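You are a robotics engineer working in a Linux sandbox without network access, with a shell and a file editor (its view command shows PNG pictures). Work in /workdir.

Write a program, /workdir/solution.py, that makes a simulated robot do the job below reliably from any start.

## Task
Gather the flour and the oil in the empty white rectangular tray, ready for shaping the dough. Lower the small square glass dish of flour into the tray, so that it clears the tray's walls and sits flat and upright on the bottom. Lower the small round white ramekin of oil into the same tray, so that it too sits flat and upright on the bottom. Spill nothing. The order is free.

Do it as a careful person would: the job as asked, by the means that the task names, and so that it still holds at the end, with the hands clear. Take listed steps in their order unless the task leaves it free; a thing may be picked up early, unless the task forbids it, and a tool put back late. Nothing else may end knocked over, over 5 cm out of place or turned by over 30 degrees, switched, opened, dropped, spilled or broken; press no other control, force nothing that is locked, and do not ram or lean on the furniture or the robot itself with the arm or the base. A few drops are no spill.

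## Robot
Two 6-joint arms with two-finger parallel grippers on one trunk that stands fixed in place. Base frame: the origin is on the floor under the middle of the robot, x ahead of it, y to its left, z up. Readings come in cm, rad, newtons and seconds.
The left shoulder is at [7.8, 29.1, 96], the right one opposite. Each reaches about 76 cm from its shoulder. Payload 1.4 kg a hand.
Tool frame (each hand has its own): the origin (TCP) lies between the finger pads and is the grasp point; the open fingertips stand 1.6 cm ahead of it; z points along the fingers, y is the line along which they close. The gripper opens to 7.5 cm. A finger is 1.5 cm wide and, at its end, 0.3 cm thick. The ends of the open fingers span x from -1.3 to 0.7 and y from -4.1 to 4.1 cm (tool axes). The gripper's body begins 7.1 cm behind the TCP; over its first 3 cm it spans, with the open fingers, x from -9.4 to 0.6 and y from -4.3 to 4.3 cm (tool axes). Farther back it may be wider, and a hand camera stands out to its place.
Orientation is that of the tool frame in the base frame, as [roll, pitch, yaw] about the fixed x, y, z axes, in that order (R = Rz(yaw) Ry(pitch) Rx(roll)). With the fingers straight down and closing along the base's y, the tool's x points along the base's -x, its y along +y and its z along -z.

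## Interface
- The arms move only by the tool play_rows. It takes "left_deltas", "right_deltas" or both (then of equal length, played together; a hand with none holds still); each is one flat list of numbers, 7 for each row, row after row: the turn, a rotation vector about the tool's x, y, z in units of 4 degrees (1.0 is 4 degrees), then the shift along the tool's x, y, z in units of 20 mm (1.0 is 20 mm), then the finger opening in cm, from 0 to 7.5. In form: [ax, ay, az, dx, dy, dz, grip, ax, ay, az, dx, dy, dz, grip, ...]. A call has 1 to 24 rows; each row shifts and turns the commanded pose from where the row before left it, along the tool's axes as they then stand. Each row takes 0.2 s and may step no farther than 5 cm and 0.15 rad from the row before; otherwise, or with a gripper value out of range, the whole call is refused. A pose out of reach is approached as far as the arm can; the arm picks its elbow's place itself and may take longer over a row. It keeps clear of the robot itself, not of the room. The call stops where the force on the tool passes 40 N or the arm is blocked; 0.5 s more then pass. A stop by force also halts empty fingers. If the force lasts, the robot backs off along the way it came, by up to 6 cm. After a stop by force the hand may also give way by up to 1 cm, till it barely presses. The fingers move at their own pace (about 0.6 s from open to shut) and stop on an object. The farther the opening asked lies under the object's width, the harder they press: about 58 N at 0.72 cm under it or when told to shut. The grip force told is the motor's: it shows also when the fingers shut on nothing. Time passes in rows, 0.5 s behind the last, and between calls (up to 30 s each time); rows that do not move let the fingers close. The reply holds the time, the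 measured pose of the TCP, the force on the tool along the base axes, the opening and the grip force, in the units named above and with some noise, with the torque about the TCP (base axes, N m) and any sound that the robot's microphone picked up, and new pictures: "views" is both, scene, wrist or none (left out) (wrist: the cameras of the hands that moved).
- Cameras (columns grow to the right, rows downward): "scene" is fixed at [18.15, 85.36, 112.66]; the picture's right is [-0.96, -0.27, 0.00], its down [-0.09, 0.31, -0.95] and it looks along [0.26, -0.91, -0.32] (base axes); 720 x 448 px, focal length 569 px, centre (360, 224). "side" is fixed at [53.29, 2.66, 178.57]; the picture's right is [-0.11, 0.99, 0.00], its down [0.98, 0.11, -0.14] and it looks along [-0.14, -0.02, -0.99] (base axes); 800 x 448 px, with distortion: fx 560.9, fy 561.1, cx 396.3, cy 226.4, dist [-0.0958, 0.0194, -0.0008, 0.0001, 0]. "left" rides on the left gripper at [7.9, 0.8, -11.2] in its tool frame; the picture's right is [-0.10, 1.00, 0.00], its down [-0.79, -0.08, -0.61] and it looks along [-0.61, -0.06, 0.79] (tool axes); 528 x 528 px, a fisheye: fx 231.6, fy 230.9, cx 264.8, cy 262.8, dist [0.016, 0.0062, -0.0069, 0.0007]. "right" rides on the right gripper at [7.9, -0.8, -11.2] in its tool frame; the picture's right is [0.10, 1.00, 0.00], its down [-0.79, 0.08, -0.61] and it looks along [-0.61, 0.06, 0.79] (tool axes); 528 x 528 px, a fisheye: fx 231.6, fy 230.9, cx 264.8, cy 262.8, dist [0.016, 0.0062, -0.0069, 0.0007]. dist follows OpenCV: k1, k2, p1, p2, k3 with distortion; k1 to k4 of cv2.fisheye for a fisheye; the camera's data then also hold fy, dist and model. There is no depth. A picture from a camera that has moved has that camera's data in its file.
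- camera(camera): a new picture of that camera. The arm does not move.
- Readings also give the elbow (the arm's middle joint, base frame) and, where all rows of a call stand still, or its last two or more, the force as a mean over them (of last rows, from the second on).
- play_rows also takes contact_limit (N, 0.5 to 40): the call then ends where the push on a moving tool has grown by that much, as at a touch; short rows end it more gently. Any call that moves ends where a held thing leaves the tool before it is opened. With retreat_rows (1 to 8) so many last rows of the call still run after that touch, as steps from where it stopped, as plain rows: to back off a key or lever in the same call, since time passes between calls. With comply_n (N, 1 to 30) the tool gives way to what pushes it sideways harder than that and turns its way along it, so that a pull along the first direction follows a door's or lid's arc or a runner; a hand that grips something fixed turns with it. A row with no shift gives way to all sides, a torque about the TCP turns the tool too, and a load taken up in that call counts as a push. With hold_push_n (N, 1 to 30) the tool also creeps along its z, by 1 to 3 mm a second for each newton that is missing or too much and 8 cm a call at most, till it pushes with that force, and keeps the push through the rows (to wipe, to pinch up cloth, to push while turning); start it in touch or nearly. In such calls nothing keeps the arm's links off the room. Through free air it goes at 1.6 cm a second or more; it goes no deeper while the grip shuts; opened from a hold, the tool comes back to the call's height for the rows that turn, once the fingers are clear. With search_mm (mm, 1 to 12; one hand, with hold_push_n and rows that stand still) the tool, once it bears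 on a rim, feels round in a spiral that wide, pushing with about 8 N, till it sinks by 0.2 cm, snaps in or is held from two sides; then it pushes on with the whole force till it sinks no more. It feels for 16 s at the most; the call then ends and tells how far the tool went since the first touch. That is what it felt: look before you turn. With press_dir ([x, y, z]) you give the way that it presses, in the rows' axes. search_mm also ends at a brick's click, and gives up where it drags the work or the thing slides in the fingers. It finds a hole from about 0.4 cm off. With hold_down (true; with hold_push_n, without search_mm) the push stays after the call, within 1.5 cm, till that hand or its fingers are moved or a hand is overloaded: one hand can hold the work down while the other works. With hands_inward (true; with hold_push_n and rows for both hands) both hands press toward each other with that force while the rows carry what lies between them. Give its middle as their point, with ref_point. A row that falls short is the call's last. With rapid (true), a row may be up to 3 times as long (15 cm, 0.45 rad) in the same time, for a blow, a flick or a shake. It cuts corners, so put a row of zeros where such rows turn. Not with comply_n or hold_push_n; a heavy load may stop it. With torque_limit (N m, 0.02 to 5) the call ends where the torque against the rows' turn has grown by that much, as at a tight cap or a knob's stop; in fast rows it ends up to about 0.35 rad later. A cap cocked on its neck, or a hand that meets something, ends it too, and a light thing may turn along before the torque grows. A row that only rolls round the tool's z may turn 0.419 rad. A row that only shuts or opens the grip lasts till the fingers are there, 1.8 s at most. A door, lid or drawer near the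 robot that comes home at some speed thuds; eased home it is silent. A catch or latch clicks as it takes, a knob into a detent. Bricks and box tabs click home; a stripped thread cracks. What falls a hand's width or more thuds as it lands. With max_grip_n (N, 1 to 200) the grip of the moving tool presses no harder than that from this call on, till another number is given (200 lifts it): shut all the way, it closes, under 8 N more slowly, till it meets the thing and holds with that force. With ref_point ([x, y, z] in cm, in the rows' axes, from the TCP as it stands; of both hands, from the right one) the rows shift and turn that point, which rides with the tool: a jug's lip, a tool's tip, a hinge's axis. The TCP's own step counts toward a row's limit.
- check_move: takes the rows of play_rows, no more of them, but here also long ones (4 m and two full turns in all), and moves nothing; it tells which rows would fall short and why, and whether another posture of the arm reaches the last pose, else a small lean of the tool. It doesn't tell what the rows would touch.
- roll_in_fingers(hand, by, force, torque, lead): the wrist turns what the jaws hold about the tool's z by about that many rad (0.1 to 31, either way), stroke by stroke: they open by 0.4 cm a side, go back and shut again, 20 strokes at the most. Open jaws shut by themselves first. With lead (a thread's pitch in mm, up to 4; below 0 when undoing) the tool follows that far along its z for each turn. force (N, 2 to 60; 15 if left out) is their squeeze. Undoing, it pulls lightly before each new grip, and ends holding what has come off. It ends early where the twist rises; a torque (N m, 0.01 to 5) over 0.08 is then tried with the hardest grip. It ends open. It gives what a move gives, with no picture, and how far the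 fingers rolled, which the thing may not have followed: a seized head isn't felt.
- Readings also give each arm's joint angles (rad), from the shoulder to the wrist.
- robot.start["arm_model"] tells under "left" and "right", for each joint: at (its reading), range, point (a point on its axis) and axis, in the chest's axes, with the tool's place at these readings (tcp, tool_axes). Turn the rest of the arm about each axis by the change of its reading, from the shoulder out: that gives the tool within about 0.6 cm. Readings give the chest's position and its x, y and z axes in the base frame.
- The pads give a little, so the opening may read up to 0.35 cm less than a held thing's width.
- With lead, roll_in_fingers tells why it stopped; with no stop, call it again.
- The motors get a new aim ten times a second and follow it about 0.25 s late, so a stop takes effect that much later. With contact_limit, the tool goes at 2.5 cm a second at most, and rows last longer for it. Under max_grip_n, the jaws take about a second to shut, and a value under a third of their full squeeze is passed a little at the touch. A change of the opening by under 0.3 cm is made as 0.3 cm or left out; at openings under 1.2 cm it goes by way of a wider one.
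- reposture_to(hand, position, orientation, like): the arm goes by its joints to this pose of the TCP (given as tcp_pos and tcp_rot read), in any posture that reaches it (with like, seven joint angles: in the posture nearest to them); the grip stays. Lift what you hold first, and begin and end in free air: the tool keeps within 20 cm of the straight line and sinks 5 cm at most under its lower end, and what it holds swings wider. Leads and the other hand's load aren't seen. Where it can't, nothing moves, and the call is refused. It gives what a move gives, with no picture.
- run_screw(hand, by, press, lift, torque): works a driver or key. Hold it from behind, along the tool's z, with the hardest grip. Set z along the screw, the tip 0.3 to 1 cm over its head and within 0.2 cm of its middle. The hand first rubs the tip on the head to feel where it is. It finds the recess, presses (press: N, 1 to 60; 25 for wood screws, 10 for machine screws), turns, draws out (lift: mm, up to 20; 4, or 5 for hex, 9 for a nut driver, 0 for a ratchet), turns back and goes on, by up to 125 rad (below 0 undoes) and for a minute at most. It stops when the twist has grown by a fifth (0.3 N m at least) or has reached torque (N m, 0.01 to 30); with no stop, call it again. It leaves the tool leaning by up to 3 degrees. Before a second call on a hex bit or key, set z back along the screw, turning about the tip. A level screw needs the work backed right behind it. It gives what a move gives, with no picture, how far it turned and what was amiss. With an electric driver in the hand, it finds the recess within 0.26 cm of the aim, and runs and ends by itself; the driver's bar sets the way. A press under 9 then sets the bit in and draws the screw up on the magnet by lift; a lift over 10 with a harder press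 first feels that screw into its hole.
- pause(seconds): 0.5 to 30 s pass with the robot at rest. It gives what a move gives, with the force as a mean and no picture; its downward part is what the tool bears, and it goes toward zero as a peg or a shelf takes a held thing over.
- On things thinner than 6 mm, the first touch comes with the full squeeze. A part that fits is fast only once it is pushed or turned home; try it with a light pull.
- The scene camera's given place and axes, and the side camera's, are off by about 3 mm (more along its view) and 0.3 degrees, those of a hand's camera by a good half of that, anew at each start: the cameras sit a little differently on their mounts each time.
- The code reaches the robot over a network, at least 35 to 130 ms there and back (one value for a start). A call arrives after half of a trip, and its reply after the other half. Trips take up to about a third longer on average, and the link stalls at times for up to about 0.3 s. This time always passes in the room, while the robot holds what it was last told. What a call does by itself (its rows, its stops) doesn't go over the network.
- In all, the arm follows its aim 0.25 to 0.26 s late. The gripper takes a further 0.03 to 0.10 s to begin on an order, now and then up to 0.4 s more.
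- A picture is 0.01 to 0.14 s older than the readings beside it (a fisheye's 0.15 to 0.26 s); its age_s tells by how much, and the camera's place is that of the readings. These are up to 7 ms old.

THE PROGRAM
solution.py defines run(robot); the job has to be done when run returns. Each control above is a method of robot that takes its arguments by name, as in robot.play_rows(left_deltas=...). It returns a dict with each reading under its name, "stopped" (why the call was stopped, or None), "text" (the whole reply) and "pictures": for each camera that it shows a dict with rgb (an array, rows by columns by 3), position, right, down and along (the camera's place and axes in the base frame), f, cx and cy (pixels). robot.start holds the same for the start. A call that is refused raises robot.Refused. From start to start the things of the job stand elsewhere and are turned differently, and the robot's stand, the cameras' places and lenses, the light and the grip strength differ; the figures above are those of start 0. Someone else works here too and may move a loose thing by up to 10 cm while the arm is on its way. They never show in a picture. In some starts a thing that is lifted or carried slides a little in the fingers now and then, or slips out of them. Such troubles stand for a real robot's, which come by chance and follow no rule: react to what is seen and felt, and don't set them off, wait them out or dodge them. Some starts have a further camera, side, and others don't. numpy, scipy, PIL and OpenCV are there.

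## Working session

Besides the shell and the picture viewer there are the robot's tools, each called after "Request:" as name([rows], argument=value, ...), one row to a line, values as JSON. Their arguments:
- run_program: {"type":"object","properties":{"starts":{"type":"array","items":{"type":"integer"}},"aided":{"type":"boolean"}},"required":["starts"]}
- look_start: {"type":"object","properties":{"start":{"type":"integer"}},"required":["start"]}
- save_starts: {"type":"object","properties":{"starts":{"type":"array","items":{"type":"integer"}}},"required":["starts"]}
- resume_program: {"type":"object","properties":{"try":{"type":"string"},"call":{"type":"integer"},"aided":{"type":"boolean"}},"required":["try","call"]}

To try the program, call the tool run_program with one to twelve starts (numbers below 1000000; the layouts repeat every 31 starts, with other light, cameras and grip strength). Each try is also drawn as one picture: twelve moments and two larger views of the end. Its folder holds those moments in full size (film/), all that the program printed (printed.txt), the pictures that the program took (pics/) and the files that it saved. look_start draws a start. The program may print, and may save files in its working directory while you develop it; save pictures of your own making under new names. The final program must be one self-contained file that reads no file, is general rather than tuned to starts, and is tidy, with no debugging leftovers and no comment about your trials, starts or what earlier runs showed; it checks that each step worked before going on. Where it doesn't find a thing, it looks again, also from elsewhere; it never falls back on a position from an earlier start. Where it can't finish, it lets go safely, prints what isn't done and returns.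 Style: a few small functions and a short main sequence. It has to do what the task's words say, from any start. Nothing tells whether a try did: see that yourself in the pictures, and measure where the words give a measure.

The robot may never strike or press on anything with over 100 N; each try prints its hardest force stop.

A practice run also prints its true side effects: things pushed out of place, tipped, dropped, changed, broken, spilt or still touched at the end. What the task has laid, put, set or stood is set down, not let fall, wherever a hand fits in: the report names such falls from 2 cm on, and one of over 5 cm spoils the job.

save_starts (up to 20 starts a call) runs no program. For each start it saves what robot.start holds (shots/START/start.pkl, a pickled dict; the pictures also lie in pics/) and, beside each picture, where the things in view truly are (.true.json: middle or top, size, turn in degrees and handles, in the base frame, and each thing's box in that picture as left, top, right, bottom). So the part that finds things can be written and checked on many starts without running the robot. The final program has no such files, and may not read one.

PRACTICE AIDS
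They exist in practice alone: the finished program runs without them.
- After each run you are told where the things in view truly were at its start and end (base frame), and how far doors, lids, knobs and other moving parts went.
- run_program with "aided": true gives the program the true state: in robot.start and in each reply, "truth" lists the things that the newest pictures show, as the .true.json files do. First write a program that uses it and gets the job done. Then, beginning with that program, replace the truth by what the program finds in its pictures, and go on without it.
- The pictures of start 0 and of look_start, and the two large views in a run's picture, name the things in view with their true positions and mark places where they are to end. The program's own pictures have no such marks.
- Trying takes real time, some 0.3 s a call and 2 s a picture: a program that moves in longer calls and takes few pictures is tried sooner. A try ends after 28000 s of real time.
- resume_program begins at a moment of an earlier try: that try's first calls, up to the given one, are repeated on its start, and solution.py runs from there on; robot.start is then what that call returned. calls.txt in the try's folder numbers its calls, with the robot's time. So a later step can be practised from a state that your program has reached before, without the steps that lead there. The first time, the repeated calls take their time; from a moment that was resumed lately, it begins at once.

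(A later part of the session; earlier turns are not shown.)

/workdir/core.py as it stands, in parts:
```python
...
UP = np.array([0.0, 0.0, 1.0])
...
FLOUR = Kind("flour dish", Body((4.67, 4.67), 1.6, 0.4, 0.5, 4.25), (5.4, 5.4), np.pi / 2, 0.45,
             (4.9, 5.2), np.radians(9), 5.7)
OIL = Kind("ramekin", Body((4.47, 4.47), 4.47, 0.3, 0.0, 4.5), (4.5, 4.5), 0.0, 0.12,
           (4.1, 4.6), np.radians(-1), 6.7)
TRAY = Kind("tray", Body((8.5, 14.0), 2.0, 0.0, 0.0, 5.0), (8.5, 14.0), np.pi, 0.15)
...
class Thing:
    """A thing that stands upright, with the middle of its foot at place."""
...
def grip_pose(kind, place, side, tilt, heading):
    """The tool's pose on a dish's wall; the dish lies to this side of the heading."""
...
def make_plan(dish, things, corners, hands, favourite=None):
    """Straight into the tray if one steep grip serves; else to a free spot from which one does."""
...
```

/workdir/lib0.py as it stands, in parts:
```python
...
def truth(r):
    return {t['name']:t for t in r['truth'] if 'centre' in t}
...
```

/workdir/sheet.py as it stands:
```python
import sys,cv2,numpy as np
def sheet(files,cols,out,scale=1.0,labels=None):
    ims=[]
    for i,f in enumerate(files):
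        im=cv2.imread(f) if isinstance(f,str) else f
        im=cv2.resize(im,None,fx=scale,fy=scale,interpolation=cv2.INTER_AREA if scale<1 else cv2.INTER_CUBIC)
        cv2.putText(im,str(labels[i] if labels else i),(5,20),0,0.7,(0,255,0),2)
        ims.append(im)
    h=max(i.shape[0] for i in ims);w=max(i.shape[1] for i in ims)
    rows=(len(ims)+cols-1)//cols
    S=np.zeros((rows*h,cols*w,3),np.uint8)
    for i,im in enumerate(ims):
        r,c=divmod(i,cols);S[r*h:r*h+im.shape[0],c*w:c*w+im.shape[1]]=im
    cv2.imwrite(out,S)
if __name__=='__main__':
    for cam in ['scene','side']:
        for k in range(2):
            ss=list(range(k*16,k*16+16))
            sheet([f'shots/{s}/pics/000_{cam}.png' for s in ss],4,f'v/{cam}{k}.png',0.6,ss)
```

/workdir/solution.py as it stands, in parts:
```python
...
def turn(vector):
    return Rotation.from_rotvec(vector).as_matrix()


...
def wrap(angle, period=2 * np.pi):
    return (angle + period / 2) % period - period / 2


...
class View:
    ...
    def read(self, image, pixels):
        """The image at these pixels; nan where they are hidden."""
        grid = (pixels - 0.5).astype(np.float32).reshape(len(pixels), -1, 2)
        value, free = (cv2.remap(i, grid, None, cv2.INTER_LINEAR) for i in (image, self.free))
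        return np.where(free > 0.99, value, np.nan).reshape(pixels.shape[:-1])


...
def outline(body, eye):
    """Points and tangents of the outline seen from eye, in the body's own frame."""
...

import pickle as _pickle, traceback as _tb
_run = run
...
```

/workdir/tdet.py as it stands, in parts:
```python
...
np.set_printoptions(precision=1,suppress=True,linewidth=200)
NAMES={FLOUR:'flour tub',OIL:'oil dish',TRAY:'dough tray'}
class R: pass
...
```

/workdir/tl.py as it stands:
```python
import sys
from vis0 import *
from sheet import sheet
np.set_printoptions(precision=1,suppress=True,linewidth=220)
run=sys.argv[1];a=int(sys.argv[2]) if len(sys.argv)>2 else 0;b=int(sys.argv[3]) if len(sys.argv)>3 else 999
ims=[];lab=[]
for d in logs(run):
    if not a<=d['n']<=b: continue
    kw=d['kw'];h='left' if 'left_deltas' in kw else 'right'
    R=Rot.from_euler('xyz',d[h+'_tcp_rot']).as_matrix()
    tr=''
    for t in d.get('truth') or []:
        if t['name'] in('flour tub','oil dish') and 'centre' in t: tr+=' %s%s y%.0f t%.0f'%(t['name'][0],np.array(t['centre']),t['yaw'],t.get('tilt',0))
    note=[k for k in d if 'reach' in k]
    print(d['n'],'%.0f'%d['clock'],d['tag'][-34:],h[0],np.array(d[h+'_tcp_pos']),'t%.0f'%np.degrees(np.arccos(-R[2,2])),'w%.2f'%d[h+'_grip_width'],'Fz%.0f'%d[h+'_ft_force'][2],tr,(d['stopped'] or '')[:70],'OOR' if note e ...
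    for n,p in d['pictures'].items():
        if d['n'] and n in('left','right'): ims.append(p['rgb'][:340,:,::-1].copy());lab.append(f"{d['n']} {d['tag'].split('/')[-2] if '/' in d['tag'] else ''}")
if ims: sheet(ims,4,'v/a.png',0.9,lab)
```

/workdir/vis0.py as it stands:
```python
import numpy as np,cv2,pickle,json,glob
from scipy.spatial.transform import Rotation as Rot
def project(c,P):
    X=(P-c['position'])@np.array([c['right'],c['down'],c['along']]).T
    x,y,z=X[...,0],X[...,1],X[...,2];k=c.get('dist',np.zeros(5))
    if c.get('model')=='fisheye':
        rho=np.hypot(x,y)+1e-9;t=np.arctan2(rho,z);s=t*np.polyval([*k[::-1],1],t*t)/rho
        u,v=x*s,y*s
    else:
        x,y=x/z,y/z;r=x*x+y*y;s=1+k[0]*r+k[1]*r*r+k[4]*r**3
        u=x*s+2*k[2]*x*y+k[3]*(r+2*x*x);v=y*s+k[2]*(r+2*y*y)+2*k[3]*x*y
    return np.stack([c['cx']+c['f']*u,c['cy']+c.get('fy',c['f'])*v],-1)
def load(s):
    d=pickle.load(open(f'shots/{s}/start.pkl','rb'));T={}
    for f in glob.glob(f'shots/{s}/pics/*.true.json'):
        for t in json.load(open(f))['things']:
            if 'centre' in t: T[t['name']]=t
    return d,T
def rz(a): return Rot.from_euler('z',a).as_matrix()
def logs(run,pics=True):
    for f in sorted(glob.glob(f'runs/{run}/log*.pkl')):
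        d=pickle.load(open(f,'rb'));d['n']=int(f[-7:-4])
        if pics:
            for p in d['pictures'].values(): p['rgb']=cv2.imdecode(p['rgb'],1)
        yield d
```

View /workdir/v/a.png

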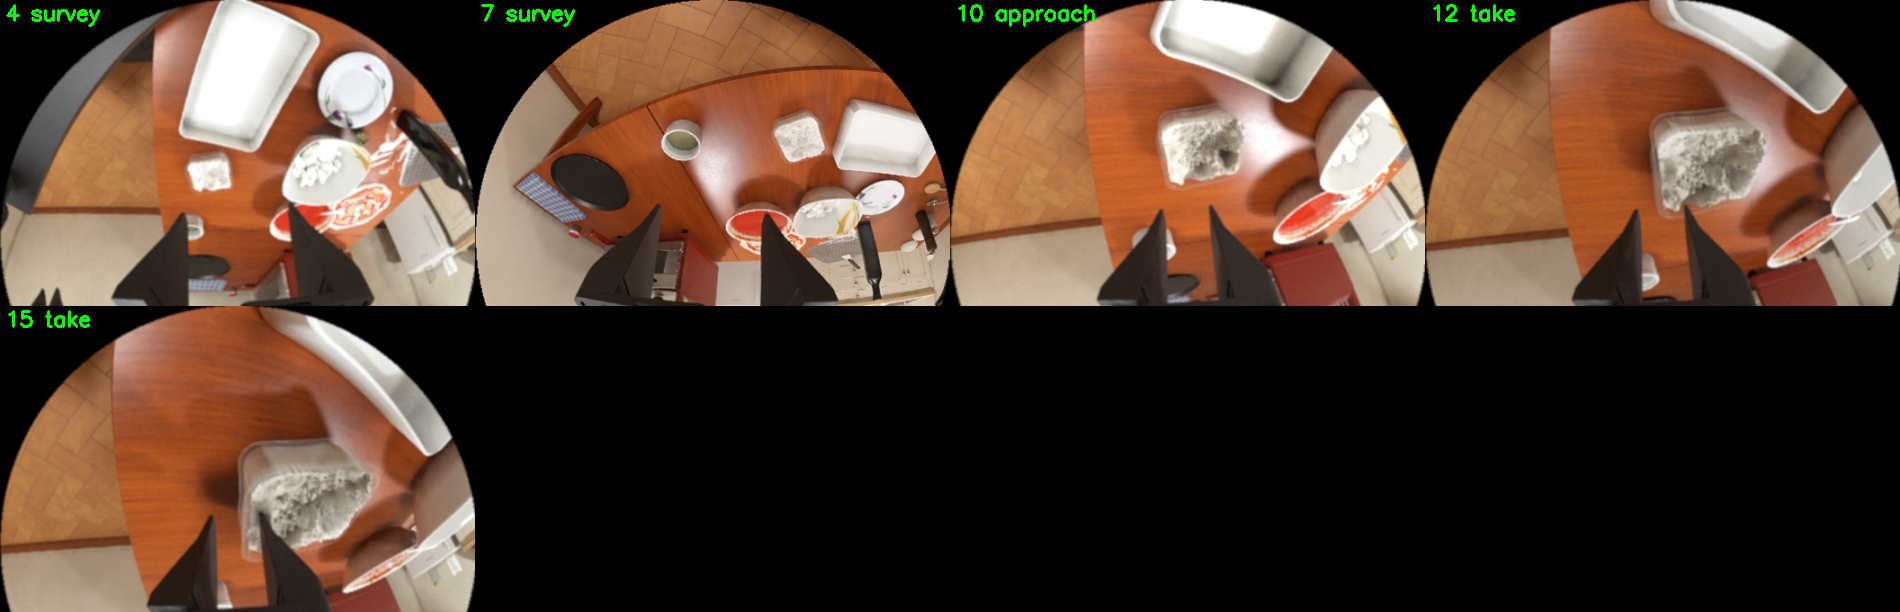

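```bash
cd /workdir && python tl.py 006_start0 9 | cut -c1-170
```

```text
9 25 approach/move l [46.8 11.1 92.6] t23 w3.23 Fz-1  f[47.2  6.8 78.6] y-31 t0 o[ 58.7 -22.1  78.3] y6 t0   
10 26 approach/look l [46.8 11.1 92.6] t23 w3.23 Fz-1  f[47.2  6.8 78.6] y-31 t0 o[ 58.7 -22.1  78.3] y6 t0   
11 28 take/move l [49.9 10.  85.6] t23 w3.23 Fz-1  f[47.2  6.8 78.6] y-31 t0 o[ 58.7 -22.1  78.3] y6 t0   
12 29 take/look l [49.9 10.  85.6] t23 w3.23 Fz-0  f[47.2  6.8 78.6] y-31 t0 o[ 58.7 -22.1  78.3] y6 t0   
13 30 take/move l [50.3 10.3 83.3] t23 w3.23 Fz2  f[47.2  6.8 78.6] y-31 t0 o[ 58.7 -22.1  78.3] y6 t0   
14 32 take/move l [50.3 10.5 81.2] t23 w3.23 Fz2  f[47.2  6.8 78.6] y-31 t0 o[ 58.7 -22.1  78.3] y6 t0   
15 33 take/look l [50.3 10.5 81.2] t23 w3.23 Fz2  f[47.2  6.8 78.6] y-31 t0 o[ 58.7 -22.1  78.3] y6 t0   
16 34 take/grip l [50.2 10.5 81. ] t23 w0.68 Fz2  f[47.1  6.7 78.6] y-32 t0 o[ 58.7 -22.1  78.3] y6 t0   
17 36 carry/bring/move l [49.5 11.2 82.1] t20 w0.68 Fz-4  f[46.2  7.6 79.5] y-32 t4 o[ 58.7 -22.1  78.3] y6 t0   
18 38 carry/bring/move l [50.4 10.6 83.5] t22 w0.68 Fz-5  f[47.3  7.1 80.8] y-32 t2 o[ 58.7 -22.1  78.3] y6 t0   
19 39 carry/check_load/look l [50.4 10.7 83.5] t22 w0.68 Fz-3  f[47.3  7.1 80.8] y-32 t2 o[ 58.7 -22.1  78.3] y6 t0   
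20 40 carry/bring/move l [50.4 10.6 88.1] t22 w0.68 Fz-5  f[47.2  6.9 85.4] y-32 t1 o[ 58.7 -22.1  78.3] y6 t0   
21 43 carry/bring/move l [51.7 17.2 89.1] t23 w0.68 Fz-3  f[49.7 12.7 86.5] y-18 t1 o[ 58.7 -22.1  78.3] y6 t0   
22 45 carry/bring/move l [53.1 24.7 89.2] t22 w0.68 Fz-3  f[52.3 19.7 86.5] y-4 t1 o[ 58.7 -22.1  78.3] y6 t0   
23 47 carry/bring/move l [54.3 31.9 90.5] t23 w0.68 Fz-4  f[54.9 26.7 88. ] y10 t1 o[ 58.7 -22.1  78.3] y6 t0   
24 48 carry/follow_tray/check_load/look l [54.4 31.9 90.5] t23 w0.68 Fz-4  f[54.9 26.7 88. ] y10 t1 o[ 58.7 -22.1  78.3] y6 t0   
25 50 set_down/bring/move l [54.9 34.2 87.8] t23 w0.68 Fz-0  f[55.6 29.1 85.2] y12 t2 o[ 58.7 -22.1  78.3] y6 t0   
26 51 set_down/bring/move l [54.8 34.1 84.7] t24 w0.68 Fz-2  f[55.5 28.9 82.2] y11 t1 o[ 58.7 -22.1  78.3] y6 t0   
27 53 set_down/bring/move l [54.7 34.2 82.5] t23 w0.68 Fz-2  f[55.3 29.  80. ] y11 t1 o[ 58.7 -22.1  78.3] y6 t0   
28 55 set_down/bring/move l [54.7 34.2 81.5] t24 w0.68 Fz-1  f[55.3 28.9 79.1] y11 t1 o[ 58.7 -22.1  78.3] y6 t0   
29 56 set_down l [54.8 34.1 81.4] t24 w0.68 Fz4  f[55.4 28.9 79. ] y10 t0 o[ 58.7 -22.1  78.3] y6 t0   
30 58 set_down/let_go/grip l [55.5 34.  81.6] t26 w2.38 Fz2  f[55.4 28.9 79. ] y10 t0 o[ 58.7 -22.1  78.3] y6 t0   
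31 59 set_down/let_go/move l [55.  33.9 83. ] t24 w2.38 Fz-2  f[55.4 28.9 79. ] y10 t0 o[ 58.7 -22.1  78.3] y6 t0   
32 62 set_down/let_go/move l [54.3 33.7 92.6] t26 w2.38 Fz-2  f[55.4 28.9 79. ] y10 t0 o[ 58.7 -22.1  78.3] y6 t0   
33 62 look l [54.3 33.8 92.6] t26 w2.38 Fz-2  f[55.4 28.9 79. ] y10 t0 o[ 58.7 -22.1  78.3] y6 t0   
34 64 park/move l [47.5 33.2 98.8] t27 w2.38 Fz-0  f[55.4 28.9 79. ] y10 t0 o[ 58.7 -22.1  78.3] y6 t0   
35 66 park/go_round/move l [ 30.3  43.9 106.1] t20 w2.38 Fz0  f[55.4 28.9 79. ] y10 t0 o[ 58.7 -22.1  78.3] y6 t0   
36 71 approach/move r [ 54.7 -26.2  92.3] t22 w3.25 Fz-3  f[55.4 28.9 79. ] y10 t0 o[ 58.7 -22.1  78.3] y6 t0   
37 71 approach/look r [ 54.7 -26.2  92.3] t22 w3.25 Fz-1  f[55.4 28.9 79. ] y10 t0 o[ 58.7 -22.1  78.3] y6 t0   
38 74 take/move r [ 58.5 -25.9  85.4] t21 w3.25 Fz-0  f[55.4 28.9 79. ] y10 t0 o[ 58.7 -22.1  78.3] y6 t0   
39 75 take/look r [ 58.5 -25.9  85.4] t21 w3.25 Fz0  f[55.4 28.9 79. ] y10 t0 o[ 58.7 -22.1  78.3] y6 t0   
40 77 take/move r [ 59.3 -26.4  83.3] t23 w3.25 Fz2  f[55.4 28.9 79. ] y10 t0 o[ 58.7 -22.1  78.3] y6 t0   
41 78 take/move r [ 58.9 -26.4  80.7] t23 w3.25 Fz2  f[55.4 28.9 79. ] y10 t0 o[ 58.7 -22.1  78.3] y6 t0   
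42 79 take/look r [ 58.9 -26.4  80.7] t23 w3.25 Fz2  f[55.4 28.9 79. ] y10 t0 o[ 58.7 -22.1  78.3] y6 t0   
43 81 take/grip r [ 59.1 -26.3  80.7] t23 w0.50 Fz3  f[55.4 28.9 79. ] y10 t0 o[ 58.6 -22.1  78.3] y9 t0   
44 83 carry/bring/move r [ 57.6 -26.7  81.3] t19 w0.50 Fz-5  f[55.4 28.9 79. ] y10 t0 o[ 57.  -22.8  78.6] y8 t4   
45 84 carry/bring/move r [ 59.2 -26.6  83.7] t22 w0.50 Fz-2  f[55.4 28.9 79. ] y10 t0 o[ 58.7 -22.8  81. ] y8 t3   
46 85 carry/check_load/look r [ 59.1 -26.6  83.7] t22 w0.50 Fz-4  f[55.4 28.9 79. ] y10 t0 o[ 58.7 -22.8  81. ] y8 t3   
47 87 carry/bring/move r [ 56.7 -19.7  83.7] t22 w0.50 Fz-4  f[55.4 28.9 79. ] y10 t0 o[ 55.7 -16.   81. ] y15 t3   
48 90 carry/bring/move r [ 54.4 -12.3  83.8] t22 w0.50 Fz-3  f[55.4 28.9 79. ] y10 t0 o[53.1 -8.9 81.1] y22 t3   
49 92 carry/bring/move r [51.9 -5.1 84.6] t23 w0.50 Fz-3  f[55.4 28.9 79. ] y10 t0 o[50.2 -1.9 82. ] y28 t3   
50 93 carry/check_load/look r [51.9 -5.1 84.6] t23 w0.50 Fz-3  f[55.4 28.9 79. ] y10 t0 o[50.2 -1.9 82. ] y28 t3   
51 95 set_down/bring/move r [52.1 -5.  82.7] t23 w0.50 Fz-0  f[55.4 28.9 79. ] y10 t0 o[50.4 -1.8 80. ] y28 t3   
52 96 set_down/bring/move r [51.9 -5.  81. ] t23 w0.50 Fz1  f[55.4 28.9 79. ] y10 t0 o[50.2 -1.7 78.4] y29 t2   
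53 98 set_down r [51.9 -4.9 80.8] t23 w0.50 Fz5  f[55.4 28.9 79. ] y10 t0 o[50.2 -1.7 78.3] y29 t0   
54 100 set_down/let_go/grip r [51.9 -5.1 80.8] t23 w2.40 Fz-1  f[55.4 28.9 79. ] y10 t0 o[50.2 -1.7 78.3] y29 t0   
55 102 set_down/let_go/move r [51.7 -5.  81.7] t22 w2.40 Fz-2  f[55.4 28.9 79. ] y10 t0 o[50.2 -1.7 78.3] y29 t0   
56 104 set_down/let_go/move r [50.9 -5.6 92.2] t23 w2.40 Fz1  f[55.4 28.9 79. ] y10 t0 o[50.2 -1.7 78.3] y29 t0   
57 105 look r [50.9 -5.6 92.2] t23 w2.40 Fz2  f[55.4 28.9 79. ] y10 t0 o[50.2 -1.7 78.3] y29 t0   
58 106 park/move r [44.5 -9.  98.4] t24 w2.40 Fz1  f[55.4 28.9 79. ] y10 t0 o[50.2 -1.7 78.3] y29 t0   
59 110 park/go_round/move r [ 29.9 -44.  106.1] t21 w2.40 Fz-6  f[55.4 28.9 79. ] y10 t0 o[50.2 -1.7 78.3] y29 t0   
60 115 approach/move l [47.8  4.5 92.2] t23 w3.17 Fz-2  f[55.4 28.9 79. ] y10 t0 o[50.2 -1.7 78.3] y29 t0   
61 116 approach/look l [47.8  4.5 92.2] t23 w3.17 Fz-2  f[55.4 28.9 79. ] y10 t0 o[50.2 -1.7 78.3] y29 t0   
62 118 take/move l [50.4  1.9 85.6] t23 w3.17 Fz0  f[55.4 28.9 79. ] y10 t0 o[50.2 -1.7 78.3] y29 t0   
63 119 take/look l [50.4  1.9 85.6] t23 w3.17 Fz-1  f[55.4 28.9 79. ] y10 t0 o[50.2 -1.7 78.3] y29 t0   
64 120 take/move l [51.1  1.3 83. ] t24 w3.17 Fz1  f[55.4 28.9 79. ] y10 t0 o[50.2 -1.7 78.3] y29 t0   
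65 122 take/move l [50.6  1.6 80.9] t24 w3.17 Fz0  f[55.4 28.9 79. ] y10 t0 o[50.2 -1.7 78.3] y29 t0   
66 123 take/look l [50.5  1.6 80.9] t24 w3.17 Fz2  f[55.4 28.9 79. ] y10 t0 o[50.2 -1.7 78.3] y29 t0   
67 124 take/grip l [50.5  1.5 80.9] t24 w0.62 Fz1  f[55.4 28.9 79. ] y10 t0 o[49.7 -1.7 78.3] y22 t0   
68 126 carry/bring/move l [49.6  2.4 81.6] t21 w0.62 Fz-3  f[55.4 28.9 79. ] y10 t0 o[48.6 -0.8 78.7] y22 t4   
69 128 carry/bring/move l [50.5  1.8 83.4] t23 w0.62 Fz-4  f[55.4 28.9 79. ] y10 t0 o[49.6 -1.4 80.5] y22 t2   
70 129 carry/check_load/look l [50.5  1.8 83.4] t23 w0.62 Fz-4  f[55.4 28.9 79. ] y10 t0 o[49.6 -1.4 80.5] y22 t2   
71 131 carry/bring/move l [48.8  8.7 84.5] t23 w0.62 Fz-3  f[55.4 28.9 79. ] y10 t0 o[48.1  5.1 81.7] y27 t2   
72 133 carry/bring/move l [47.3 16.7 84.3] t23 w0.62 Fz-4  f[55.4 28.9 79. ] y10 t0 o[46.9 12.8 81.7] y32 t1   
73 134 carry/check_load/look l [47.2 16.7 84.2] t23 w0.62 Fz-2  f[55.4 28.9 79. ] y10 t0 o[46.9 12.8 81.6] y32 t1   
74 136 carry/bring/move l [47.  16.6 88. ] t23 w0.62 Fz-5  f[55.4 28.9 79. ] y10 t0 o[46.7 12.9 85.4] y32 t2   
75 138 carry/bring/move l [45.4 23.7 88.8] t23 w0.62 Fz-3  f[55.4 28.9 79. ] y10 t0 o[45.5 19.7 86.3] y37 t1   
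76 140 carry/bring/move l [43.  31.4 88.6] t23 w0.62 Fz-2  f[55.4 28.9 79. ] y10 t0 o[43.5 27.2 86.1] y42 t1   
77 141 carry/follow_tray/check_load/look l [43.  31.4 88.6] t23 w0.62 Fz-2  f[55.4 28.9 79. ] y10 t0 o[43.5 27.2 86.1] y42 t1   
78 143 carry/bring/move l [38.4 30.5 88.4] t23 w0.62 Fz-2  f[55.4 28.9 79. ] y10 t0 o[38.8 26.5 86. ] y42 t1   
79 144 carry/follow_tray/check_load/look l [38.3 30.5 88.4] t23 w0.62 Fz-2  f[55.4 28.9 79. ] y10 t0 o[38.8 26.5 86. ] y42 t1   
```

View /workdir/v/a.png

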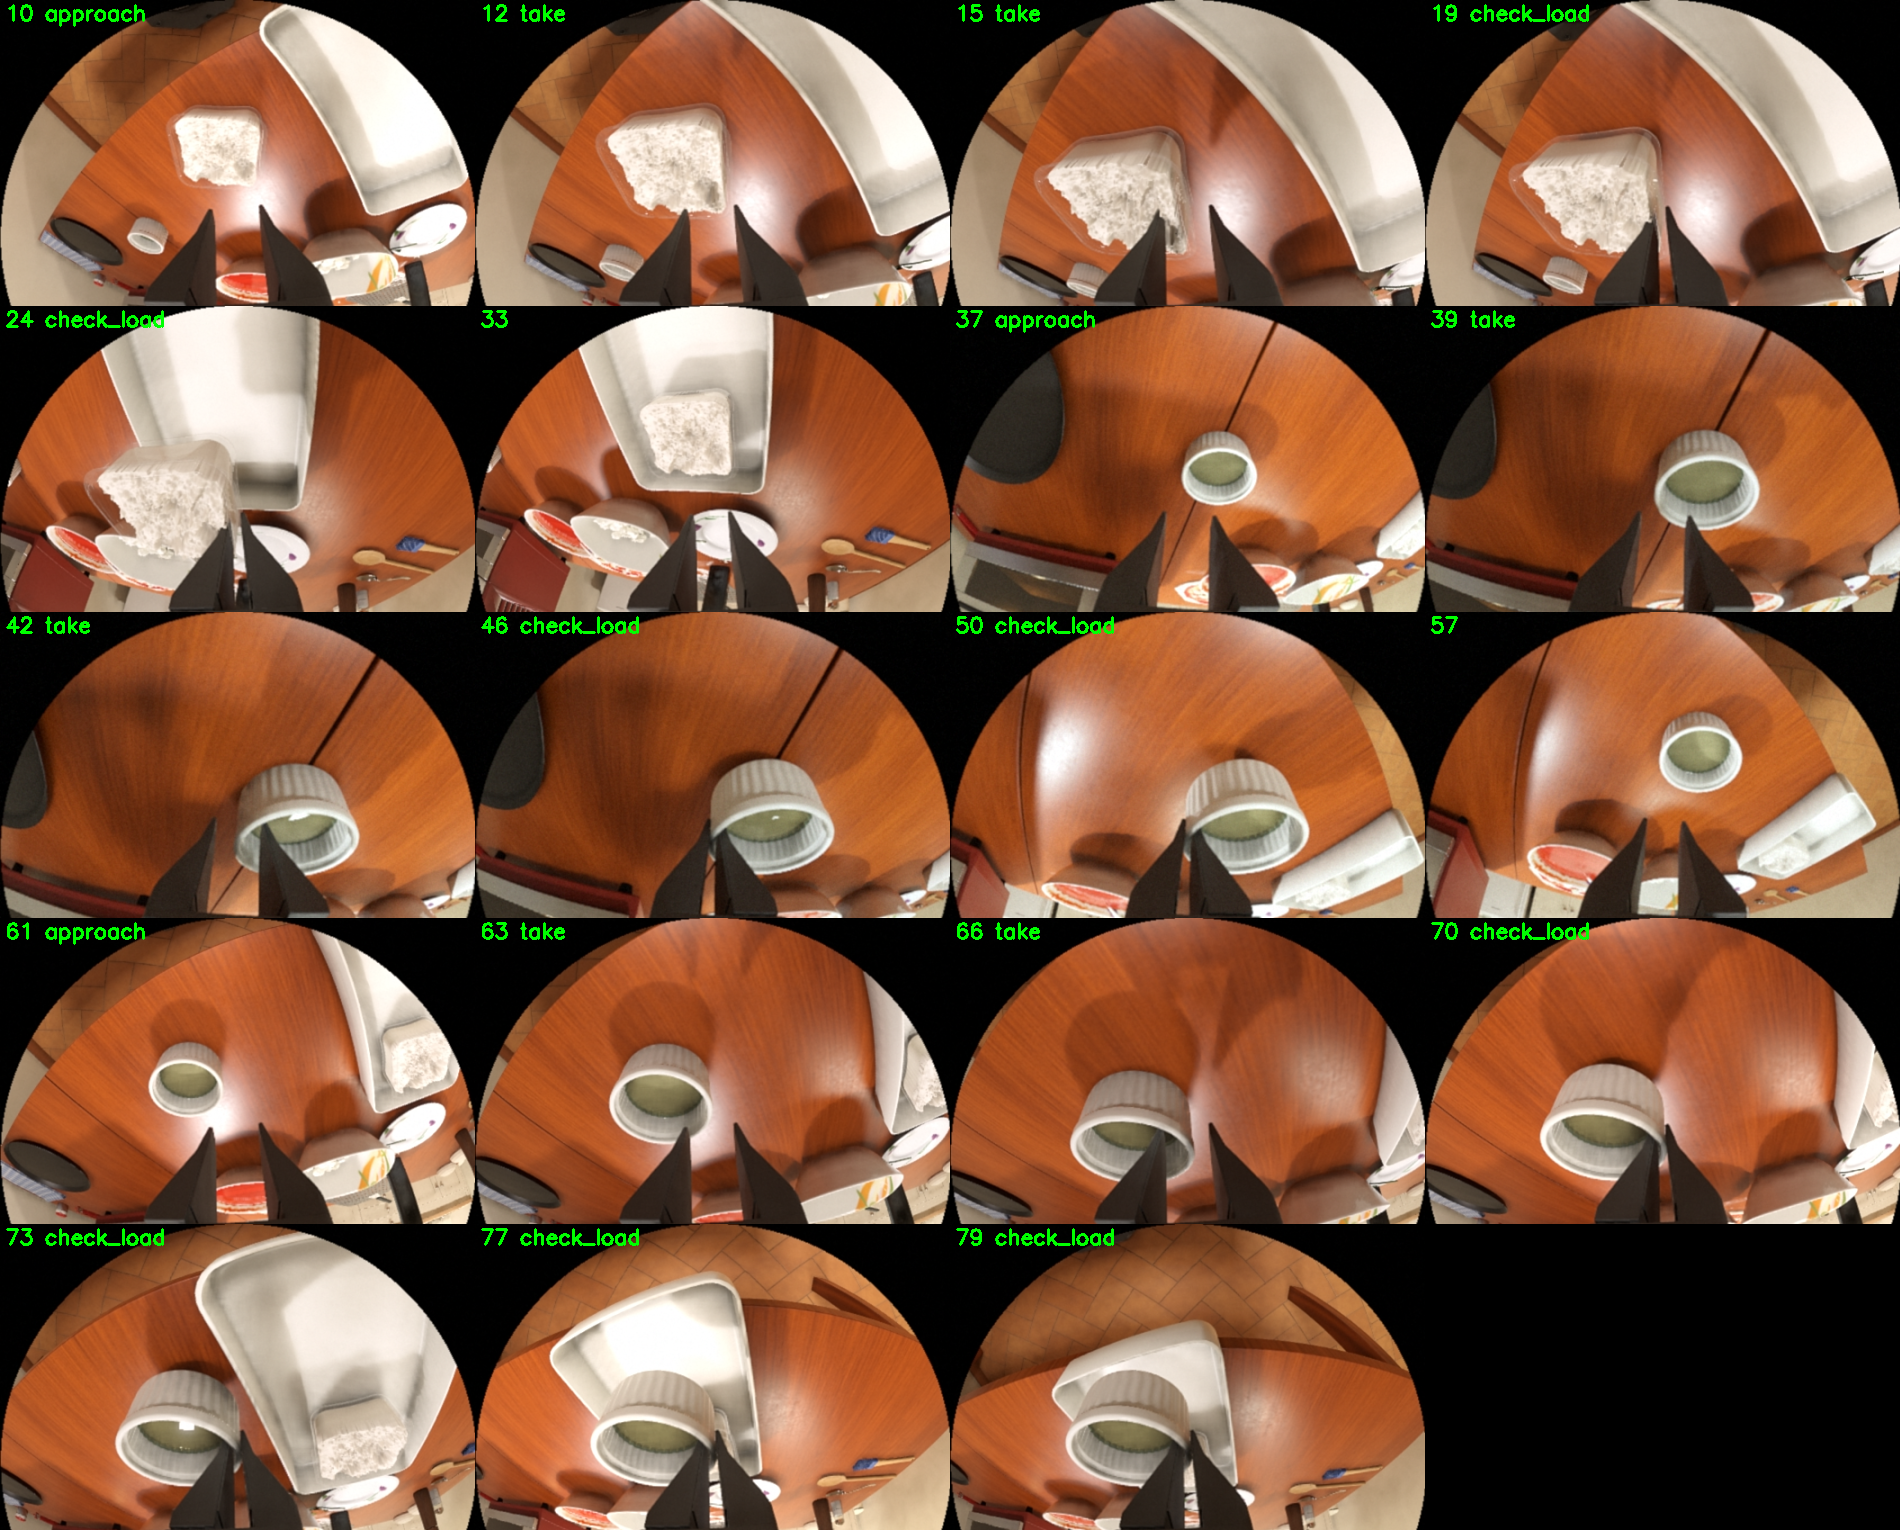

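```bash
cd /workdir && cat > replay.py <<'EOF'
"""replay a logged run with the run's own solution (or core) and draw each fit"""
import sys,types,traceback
from vis0 import *
from sheet import sheet
np.set_printoptions(precision=1,suppress=True,linewidth=220)
run=sys.argv[1];a=int(sys.argv[2]) if len(sys.argv)>2 else 0;b=int(sys.argv[3]) if len(sys.argv)>3 else 999
src=open(f'runs/{run}/solution.py').read().split('import pickle as _pickle')[0]
M=types.ModuleType('m');sys.modules['m']=M;exec(compile(src,'sol','exec'),M.__dict__)
L=list(logs(run));NAMES={'flour dish':'flour tub','ramekin':'oil dish','tray':'dough tray'}
class End(BaseException):pass
class Robot:
    Refused=type('Refused',(Exception,),{})
    def __init__(s): s.start=L[0];s.n=0
    def __getattr__(s,name):
        def f(**kw):
            s.n+=1
            if s.n>=len(L) or s.n>b: raise End
            return L[s.n]
        return f
rb=Robot();ims={};truth={}
fit0=M.fit
def fit(view,kind,place,axes,prior,*r,**k):
    out=fit0(view,kind,place,axes,prior,*r,**k)
    if rb.n>=a:
        for d in L[:rb.n+1]:
            for t in d.get('truth') or []:
                if 'centre' in t: truth[t['name']]=t
        who=[f.name for f in traceback.extract_stack() if f.filename=='sol']
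        im=ims.setdefault(rb.n,view.camera['rgb'][:340,:,::-1].copy());p,A,m,seen=out[:4]
        t=truth.get(NAMES[kind.name]);inhand='check_load' in who
        lean=np.eye(3) if inhand else M.turn(np.cross(A[:,2],M.UP));q=view.tcp+lean@(p-view.tcp)
        e=(q+A[:,2]*(t['size'][2]/2 if inhand else 0)-t['centre']) if t else np.zeros(3)
        if not inhand: e[2]=q[2]-76
        if not('detect' in who and m<.55):
            print(rb.n,'/'.join(who[-3:]),kind.name[0],'m%.2f s%.2f'%(m,seen),'err',e,'tilt',np.degrees(A[:2,2]),'yaw%.0f'%(np.degrees(M.wrap(np.arctan2(A[1,0],A[0,0])-np.radians(t['yaw']),kind.period)) if kind.period and t else 0))
            pts=M.outline(kind.body,A.T@(view.eye-p))[0]
            for u in view.project(p+pts@A.T): cv2.circle(im,tuple(int(x) for x in u),1,{'f':(0,255,0),'r':(255,0,255),'t':(255,0,0)}[kind.name[0]],-1)
    return out
M.fit=fit
try: M.run(rb)
except End: pass
except Exception as e: print('EXC',repr(e))
if ims: sheet(list(ims.values()),min(4,len(ims)),'v/a.png',0.9,list(ims))
EOF
python replay.py 006_start0 0 79; cp v/a.png v/b.png;  python replay.py 006_start6 50
```

```text
4 survey/detect/sight f m0.71 s1.00 err [-0.1 -1.1  0.3] tilt [-1.2  0.9] yaw-4
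4 survey/detect/sight f m0.59 s1.00 err [ -7.7 -52.7   0.2] tilt [-0.8  4.5] yaw-9
4 survey/detect/sight f m0.63 s0.74 err [36.6 -1.7  0.1] tilt [-1.9  1.1] yaw34
4 survey/detect/sight r m0.57 s1.00 err [-20.6 -18.4   0.4] tilt [-1.7  6.7] yaw0
4 survey/detect/sight r m0.60 s1.00 err [ 4.  51.8  1.4] tilt [-11.7  -3.1] yaw0
4 survey/detect/sight t m0.94 s0.95 err [ 0.7 -1.6  0.7] tilt [-1.6 -0.2] yaw-3
4 survey/detect/sight t m0.91 s0.91 err [  7.  -90.8   0.1] tilt [5.7 0.1] yaw-33
7 survey/detect/sight f m0.93 s1.00 err [ 0.  -1.8  0.5] tilt [-0.8 -3.3] yaw1
7 survey/detect/sight f m0.65 s1.00 err [ 14.1 -28.3  -0.2] tilt [ 1.3 -0.2] yaw-13
7 survey/detect/sight f m0.75 s0.88 err [24.7 25.3  0.2] tilt [-2.2 -3. ] yaw-34
7 survey/detect/sight r m0.98 s1.00 err [-0.8  0.6  0.6] tilt [-2.4  0.1] yaw0
7 survey/detect/sight r m0.71 s1.00 err [-11.5  22.5   1.7] tilt [ 1.8 -8.9] yaw0
7 survey/detect/sight r m0.71 s0.91 err [11.1 51.3  0.4] tilt [-2.9 -4.4] yaw0
7 survey/detect/sight t m0.86 s1.00 err [0.1 0.5 0.5] tilt [-1.2 -0.5] yaw1
7 survey/detect/sight t m0.86 s1.00 err [0.1 0.5 0.5] tilt [-1.2 -0.5] yaw1
7 survey/detect/sight t m0.86 s1.00 err [0.1 0.5 0.5] tilt [-1.2 -0.5] yaw1
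10 approach/relocate/sight f m0.76 s1.00 err [ 0.5 -0.8  0.2] tilt [-0.2  0.3] yaw-4
12 take/relocate/sight f m0.72 s0.95 err [ 0.4 -0.5  0.1] tilt [-0.1  0.1] yaw-5
15 take/relocate/sight f m0.64 s0.88 err [ 0.3 -0.5 -0. ] tilt [-0.1 -0. ] yaw-4
15 relocate/detect/sight f m0.63 s0.88 err [ 0.2 -0.5 -0. ] tilt [-0.1 -0.1] yaw-4
15 relocate/detect/sight f m0.65 s0.55 err [-14.  -10.3   0. ] tilt [0.1 0.1] yaw30
19 stow/carry/check_load f m0.63 s0.78 err [ 0.3 -0.5  0.2] tilt [-0.  -0.8] yaw-3
24 carry/follow_tray/check_load f m0.29 s0.79 err [-0.1  0.1 -0. ] tilt [-1.5 -0.2] yaw-2
24 carry/follow_tray/sight t m0.95 s0.39 err [0.8 0.6 0.1] tilt [-0.8 -0.1] yaw-2
37 approach/relocate/sight r m0.96 s1.00 err [-0.2  0.   0.7] tilt [-1.1 -0.6] yaw0
39 take/relocate/sight r m0.94 s0.91 err [-0.1 -0.2  0.6] tilt [-0.1 -0.2] yaw0
42 take/relocate/sight r m0.96 s0.81 err [-0.1 -0.1  0.5] tilt [-0.1  0.6] yaw0
46 stow/carry/check_load r m0.97 s0.70 err [-0.1  0.1  0.6] tilt [-0.4  0.7] yaw0
50 stow/carry/check_load r m0.91 s0.70 err [-0.2  0.3  0.6] tilt [-0.8  0.2] yaw0
61 approach/relocate/sight r m0.80 s1.00 err [-0.6 -0.6  0.7] tilt [-1.   1.1] yaw0
63 take/relocate/sight r m0.84 s0.88 err [-0.5 -0.7  0.6] tilt [-0.4  0.5] yaw0
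66 take/relocate/sight r m0.87 s0.80 err [-0.4 -0.8  0.6] tilt [-0.3 -0.1] yaw0
70 stow/carry/check_load r m0.90 s0.71 err [-0.4 -0.8  0.8] tilt [-0.5 -0.5] yaw0
73 stow/carry/check_load r m0.98 s0.71 err [-0.3 -0.2  0.6] tilt [0.1 0.2] yaw0
77 carry/follow_tray/check_load r m0.40 s0.71 err [-0.5  0.1  0.4] tilt [-0.9 -0.1] yaw0
77 carry/follow_tray/sight t m0.85 s0.63 err [-0.5 -0.1  0.2] tilt [-0.8 -0.2] yaw-3
77 follow_tray/detect/sight t m0.59 s0.61 err [-3.3 -0.4  0.1] tilt [-0.3 -0. ] yaw-3
77 follow_tray/detect/sight t m0.76 s0.44 err [-4.2 -0.6  0.1] tilt [-0.2 -0. ] yaw-3
79 carry/follow_tray/check_load r m0.40 s0.71 err [-0.5 -0.1  0.4] tilt [-0.6  0.2] yaw0
79 carry/follow_tray/sight t m0.95 s0.52 err [-0.3 -0.6  0.4] tilt [-0.2 -0.5] yaw-4
79 follow_tray/detect/sight t m0.56 s0.43 err [-9.8 -1.9 -0.1] tilt [-0.2 -0.2] yaw-2
EXC Trouble('the tray is no longer in sight')
53 stow/carry/check_load r m0.87 s0.70 err [ 0.3 -0.9  0.3] tilt [-0.7  0.6] yaw0
58 stow/carry/check_load r m0.83 s0.69 err [ 0.5 -0.1  0.3] tilt [0.3 0.1] yaw0
62 carry/follow_tray/check_load r m0.21 s0.69 err [0.2 0.5 0.9] tilt [1.7 0.3] yaw0
62 carry/follow_tray/sight t m0.89 s0.72 err [0.7 0.6 0.3] tilt [ 0.2 -0.2] yaw-2
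62 follow_tray/detect/sight t m0.63 s0.47 err [-6.4 -1.6 -0. ] tilt [-0.1 -0.7] yaw88
62 follow_tray/detect/sight t m0.63 s0.47 err [-6.4 -1.6 -0.1] tilt [-0.1 -0.5] yaw88
EXC Trouble('the tray is no longer in sight')
```

```bash
cd /workdir && python - <<'EOF'
import cv2,numpy as np
a=cv2.imread('v/a.png');b=cv2.imread('v/b.png');print(a.shape,b.shape)
b=b[-612:]
w=max(a.shape[1],b.shape[1]);pad=lambda i:np.pad(i,((0,0),(0,w-i.shape[1]),(0,0)))
cv2.imwrite('v/c.png',np.vstack([pad(b),pad(a)]))
EOF
```

```text
(306, 1425, 3) (1530, 1900, 3)
```

View /workdir/v/c.png

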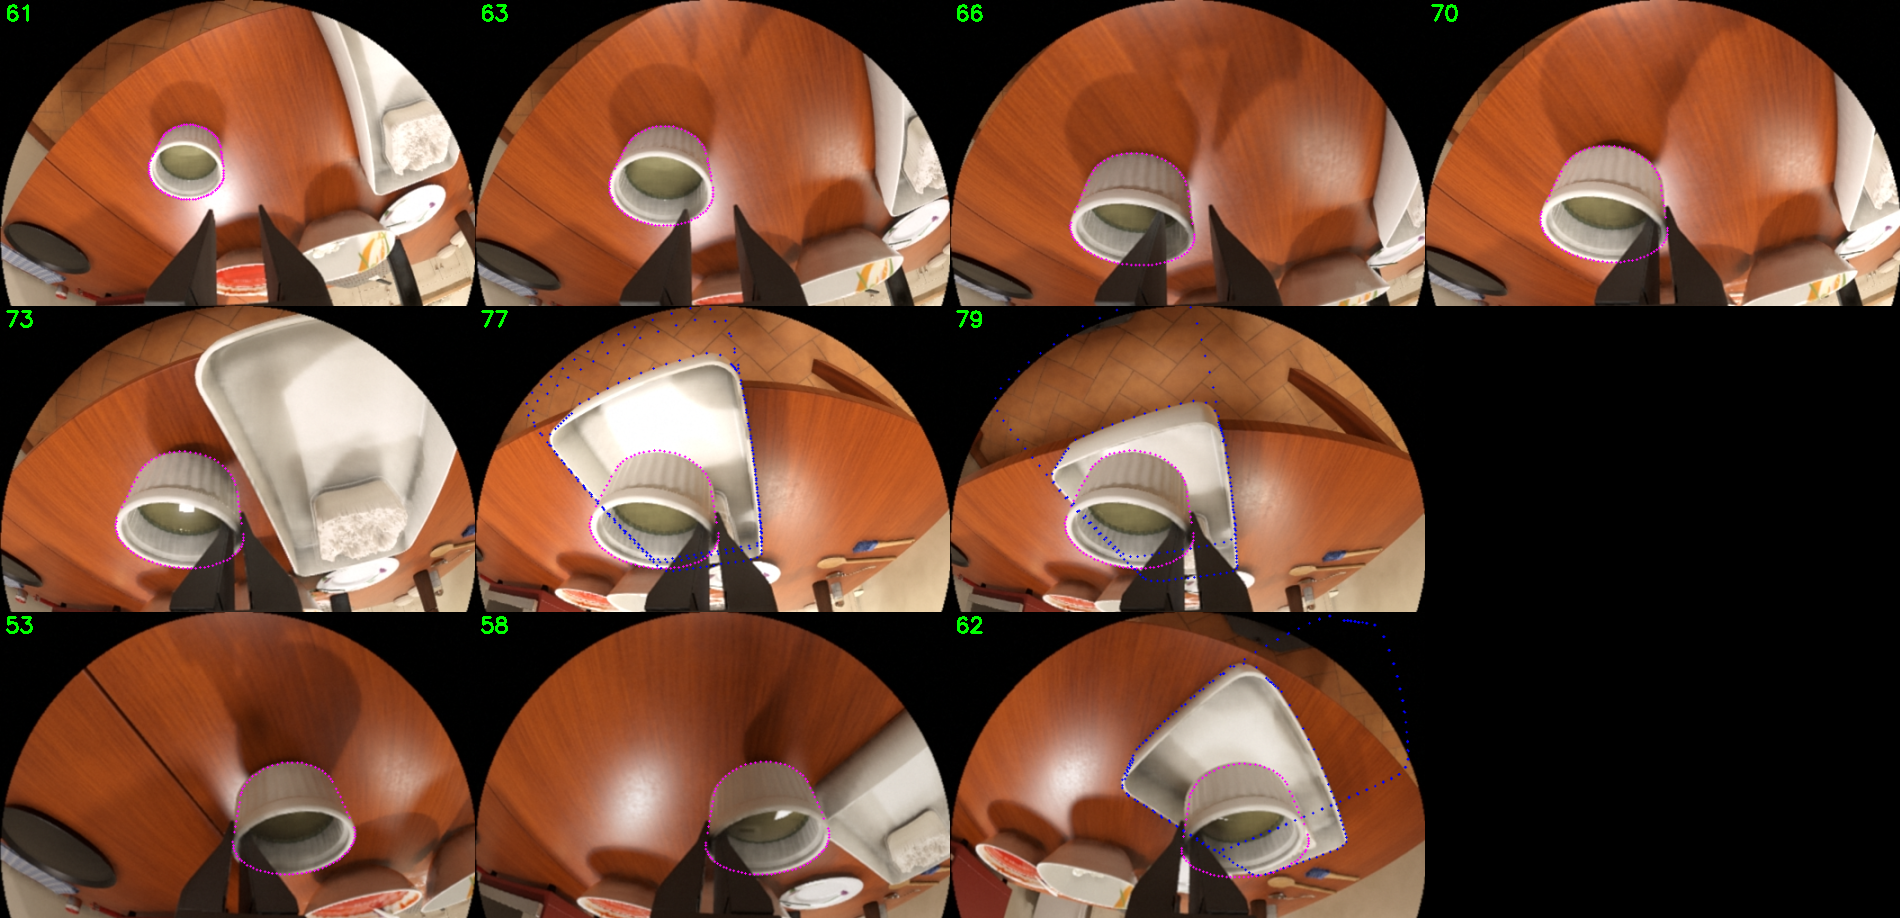

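```bash
cd /workdir && cat > tfeat.py <<'EOF'
from vis0 import *
from sheet import sheet
ims=[];lab=[]
want={'006_start0':[4,7,33,73],'006_start6':[4,7,10,38,39,40,41]}
for run,ns in want.items():
    for d in logs(run):
        if d['n'] in ns:
            for n,p in d['pictures'].items():
                L=np.log(cv2.GaussianBlur(p['rgb'].astype(np.float32),(0,0),0.9)+12)
                red,blue=L[...,0]-L[...,1],L[...,2]-L[...,1]
                olive=-blue-1.5*np.abs(red)
                r=np.sqrt(cv2.cornerMinEigenVal(L[...,1].copy(),7).clip(0))
                g=lambda x,a,b:cv2.applyColorMap((np.clip((x-a)/(b-a),0,1)*255).astype(np.uint8),cv2.COLORMAP_TURBO)[:340]
                ims+=[p['rgb'][:340,:,::-1].copy(),g(olive,-.2,.4),g(r,0,.04)];lab+=[d['n']]*3
sheet(ims,6,'v/a.png',0.6,lab)
EOF
python tfeat.py
```

```text
(no output)
```

View /workdir/v/a.png

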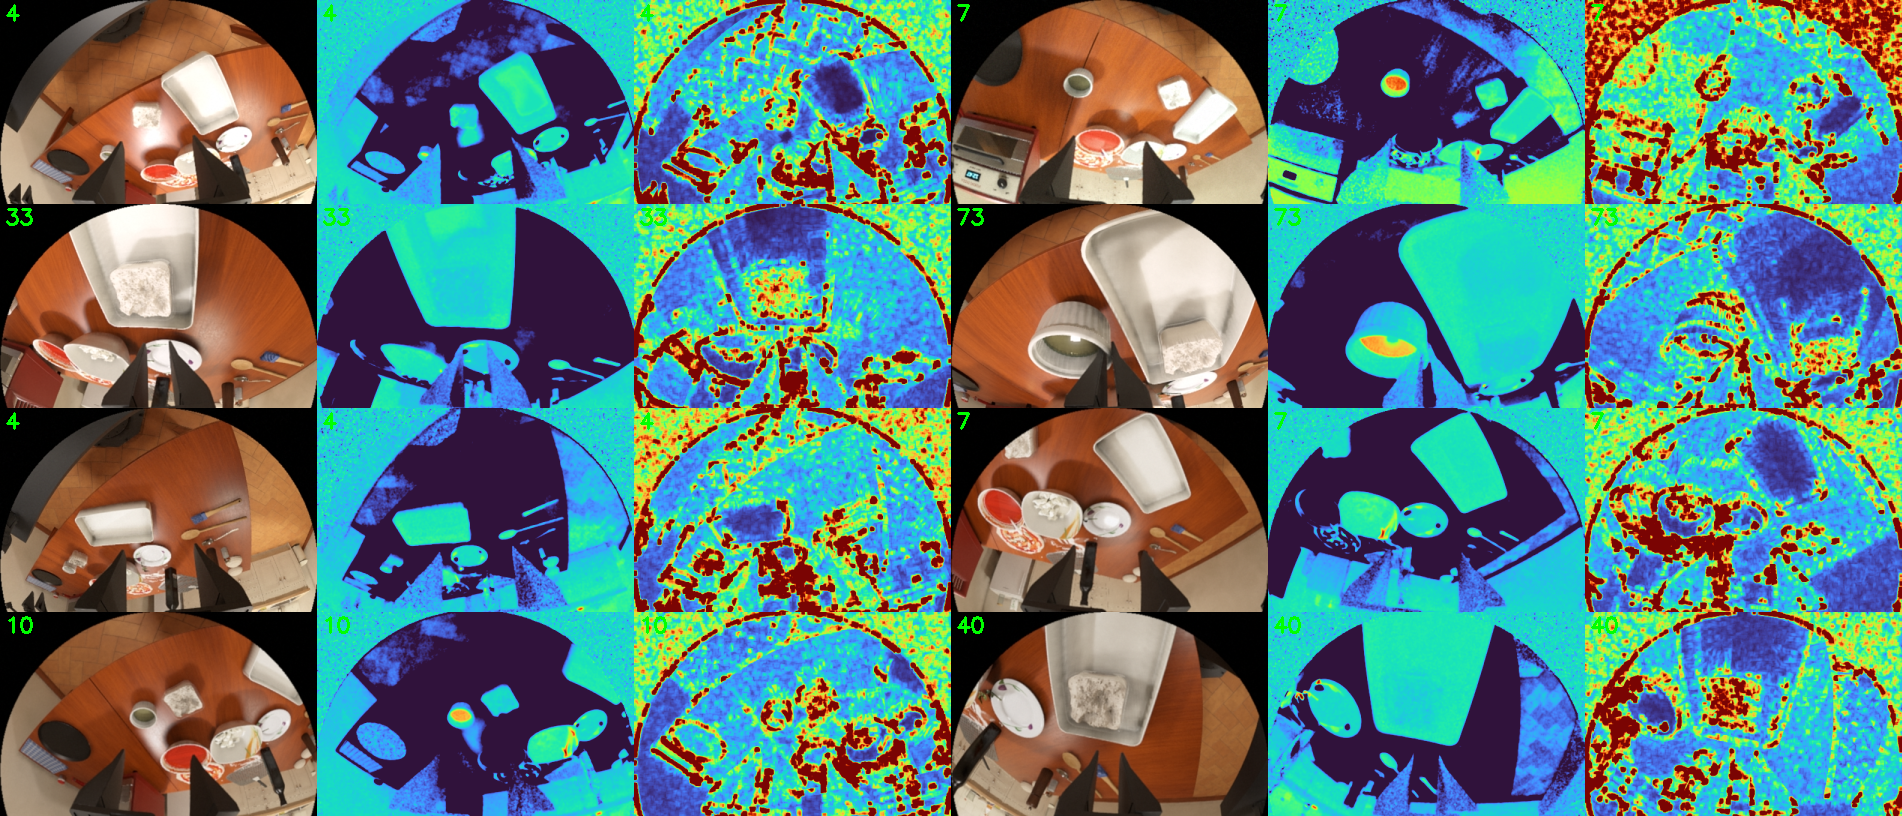

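```bash
cd /workdir && cat > tclear.py <<'EOF'
import core,time,sys
from core import *
from vis0 import load
np.set_printoptions(precision=1,suppress=True,linewidth=200)
class H:
    def __init__(s,n): s.name=n
hands=[H('left'),H('right')]
# canonical furniture relative to oven/bowl
from collections import defaultdict
sizes={}
for s in range(31):
    d,T=load(s)
    things={k:Thing(k,np.array([*T[n]['centre'][:2],76.]),np.radians(T[n]['yaw'])) for k,n in[(FLOUR,'flour tub'),(OIL,'oil dish'),(TRAY,'dough tray')]}
    corners=np.array([t.place for t in things.values()]);out=[]
    obs={n:t for n,t in T.items() if n not in('flour tub','oil dish','dough tray') and 'size' in t and t['centre'][2]+t['size'][2]/2>78 and 'mozz' not in n}
    for n,t in obs.items(): sizes[n]=(t['size'],round(t['centre'][2]+t['size'][2]/2,1))
    for k in(FLOUR,OIL):
        for i in range(3):
            p=make_plan(things[k],things,corners,hands)
            path=things[k].place+np.linspace(0,1,30)[:,None]*(p.goal.place-things[k].place)
            tcp,ax=grip_pose(k,things[k].place,p.side,p.tilt,p.heading)
            fing=tcp-2.3*p.side*ax[:,1]+np.array([0,3,6])[:,None]*-ax[:,2]
            def gap(t,P):
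                q=(P-t['centre'])@turn(UP*np.radians(t['yaw']));h=np.array(t['size'][:2])/2;c=min(h)*(1 if 'square' not in t['name'] else .7)
                q=np.abs(q[:,:2])-h+c;return (np.linalg.norm(np.maximum(q,0),axis=1)+np.minimum(q.max(1),0)-c)
            if obs:
                a=min((gap(t,path).min()-k.outer[0]*1.1,n,gap(t,path)[0]-k.outer[0]*1.1) for n,t in obs.items());b=min((gap(t,fing).min(),n) for n,t in obs.items())
                if a[0]<5 or b[0]<5: out.append('%s path %.1f(%.1f) %s finger %.1f %s'%(k.name[0],a[0],a[2],a[1],*b))
            things[k]=p.goal
            if things[TRAY].gap(p.goal.place)<0:break
    print(s,len(obs),' | '.join(out))
print(sizes)
EOF
python tclear.py
```

```text
0 0 
1 0 
2 2 
3 0 
4 0 
5 2 f path 4.0(4.3) square bowl finger 3.7 square bowl
6 0 
7 1 
8 1 
9 0 
10 1 
11 1 
12 1 
13 1 
14 0 
15 0 
16 1 f path 4.6(9.9) square bowl finger 22.7 square bowl
17 0 
18 0 
19 1 
20 0 
21 1 
22 0 
23 1 r path 4.3(5.3) square bowl finger 4.9 square bowl
24 0 
25 1 
26 1 
27 1 r path 4.4(23.7) square bowl finger 34.7 square bowl
28 1 
29 1 
30 1 
{'square bowl': ([21.6, 21.6, 8.8], 84.8), 'basil sprig': ([8.8, 14.8, 6.3], 81.8)}
```

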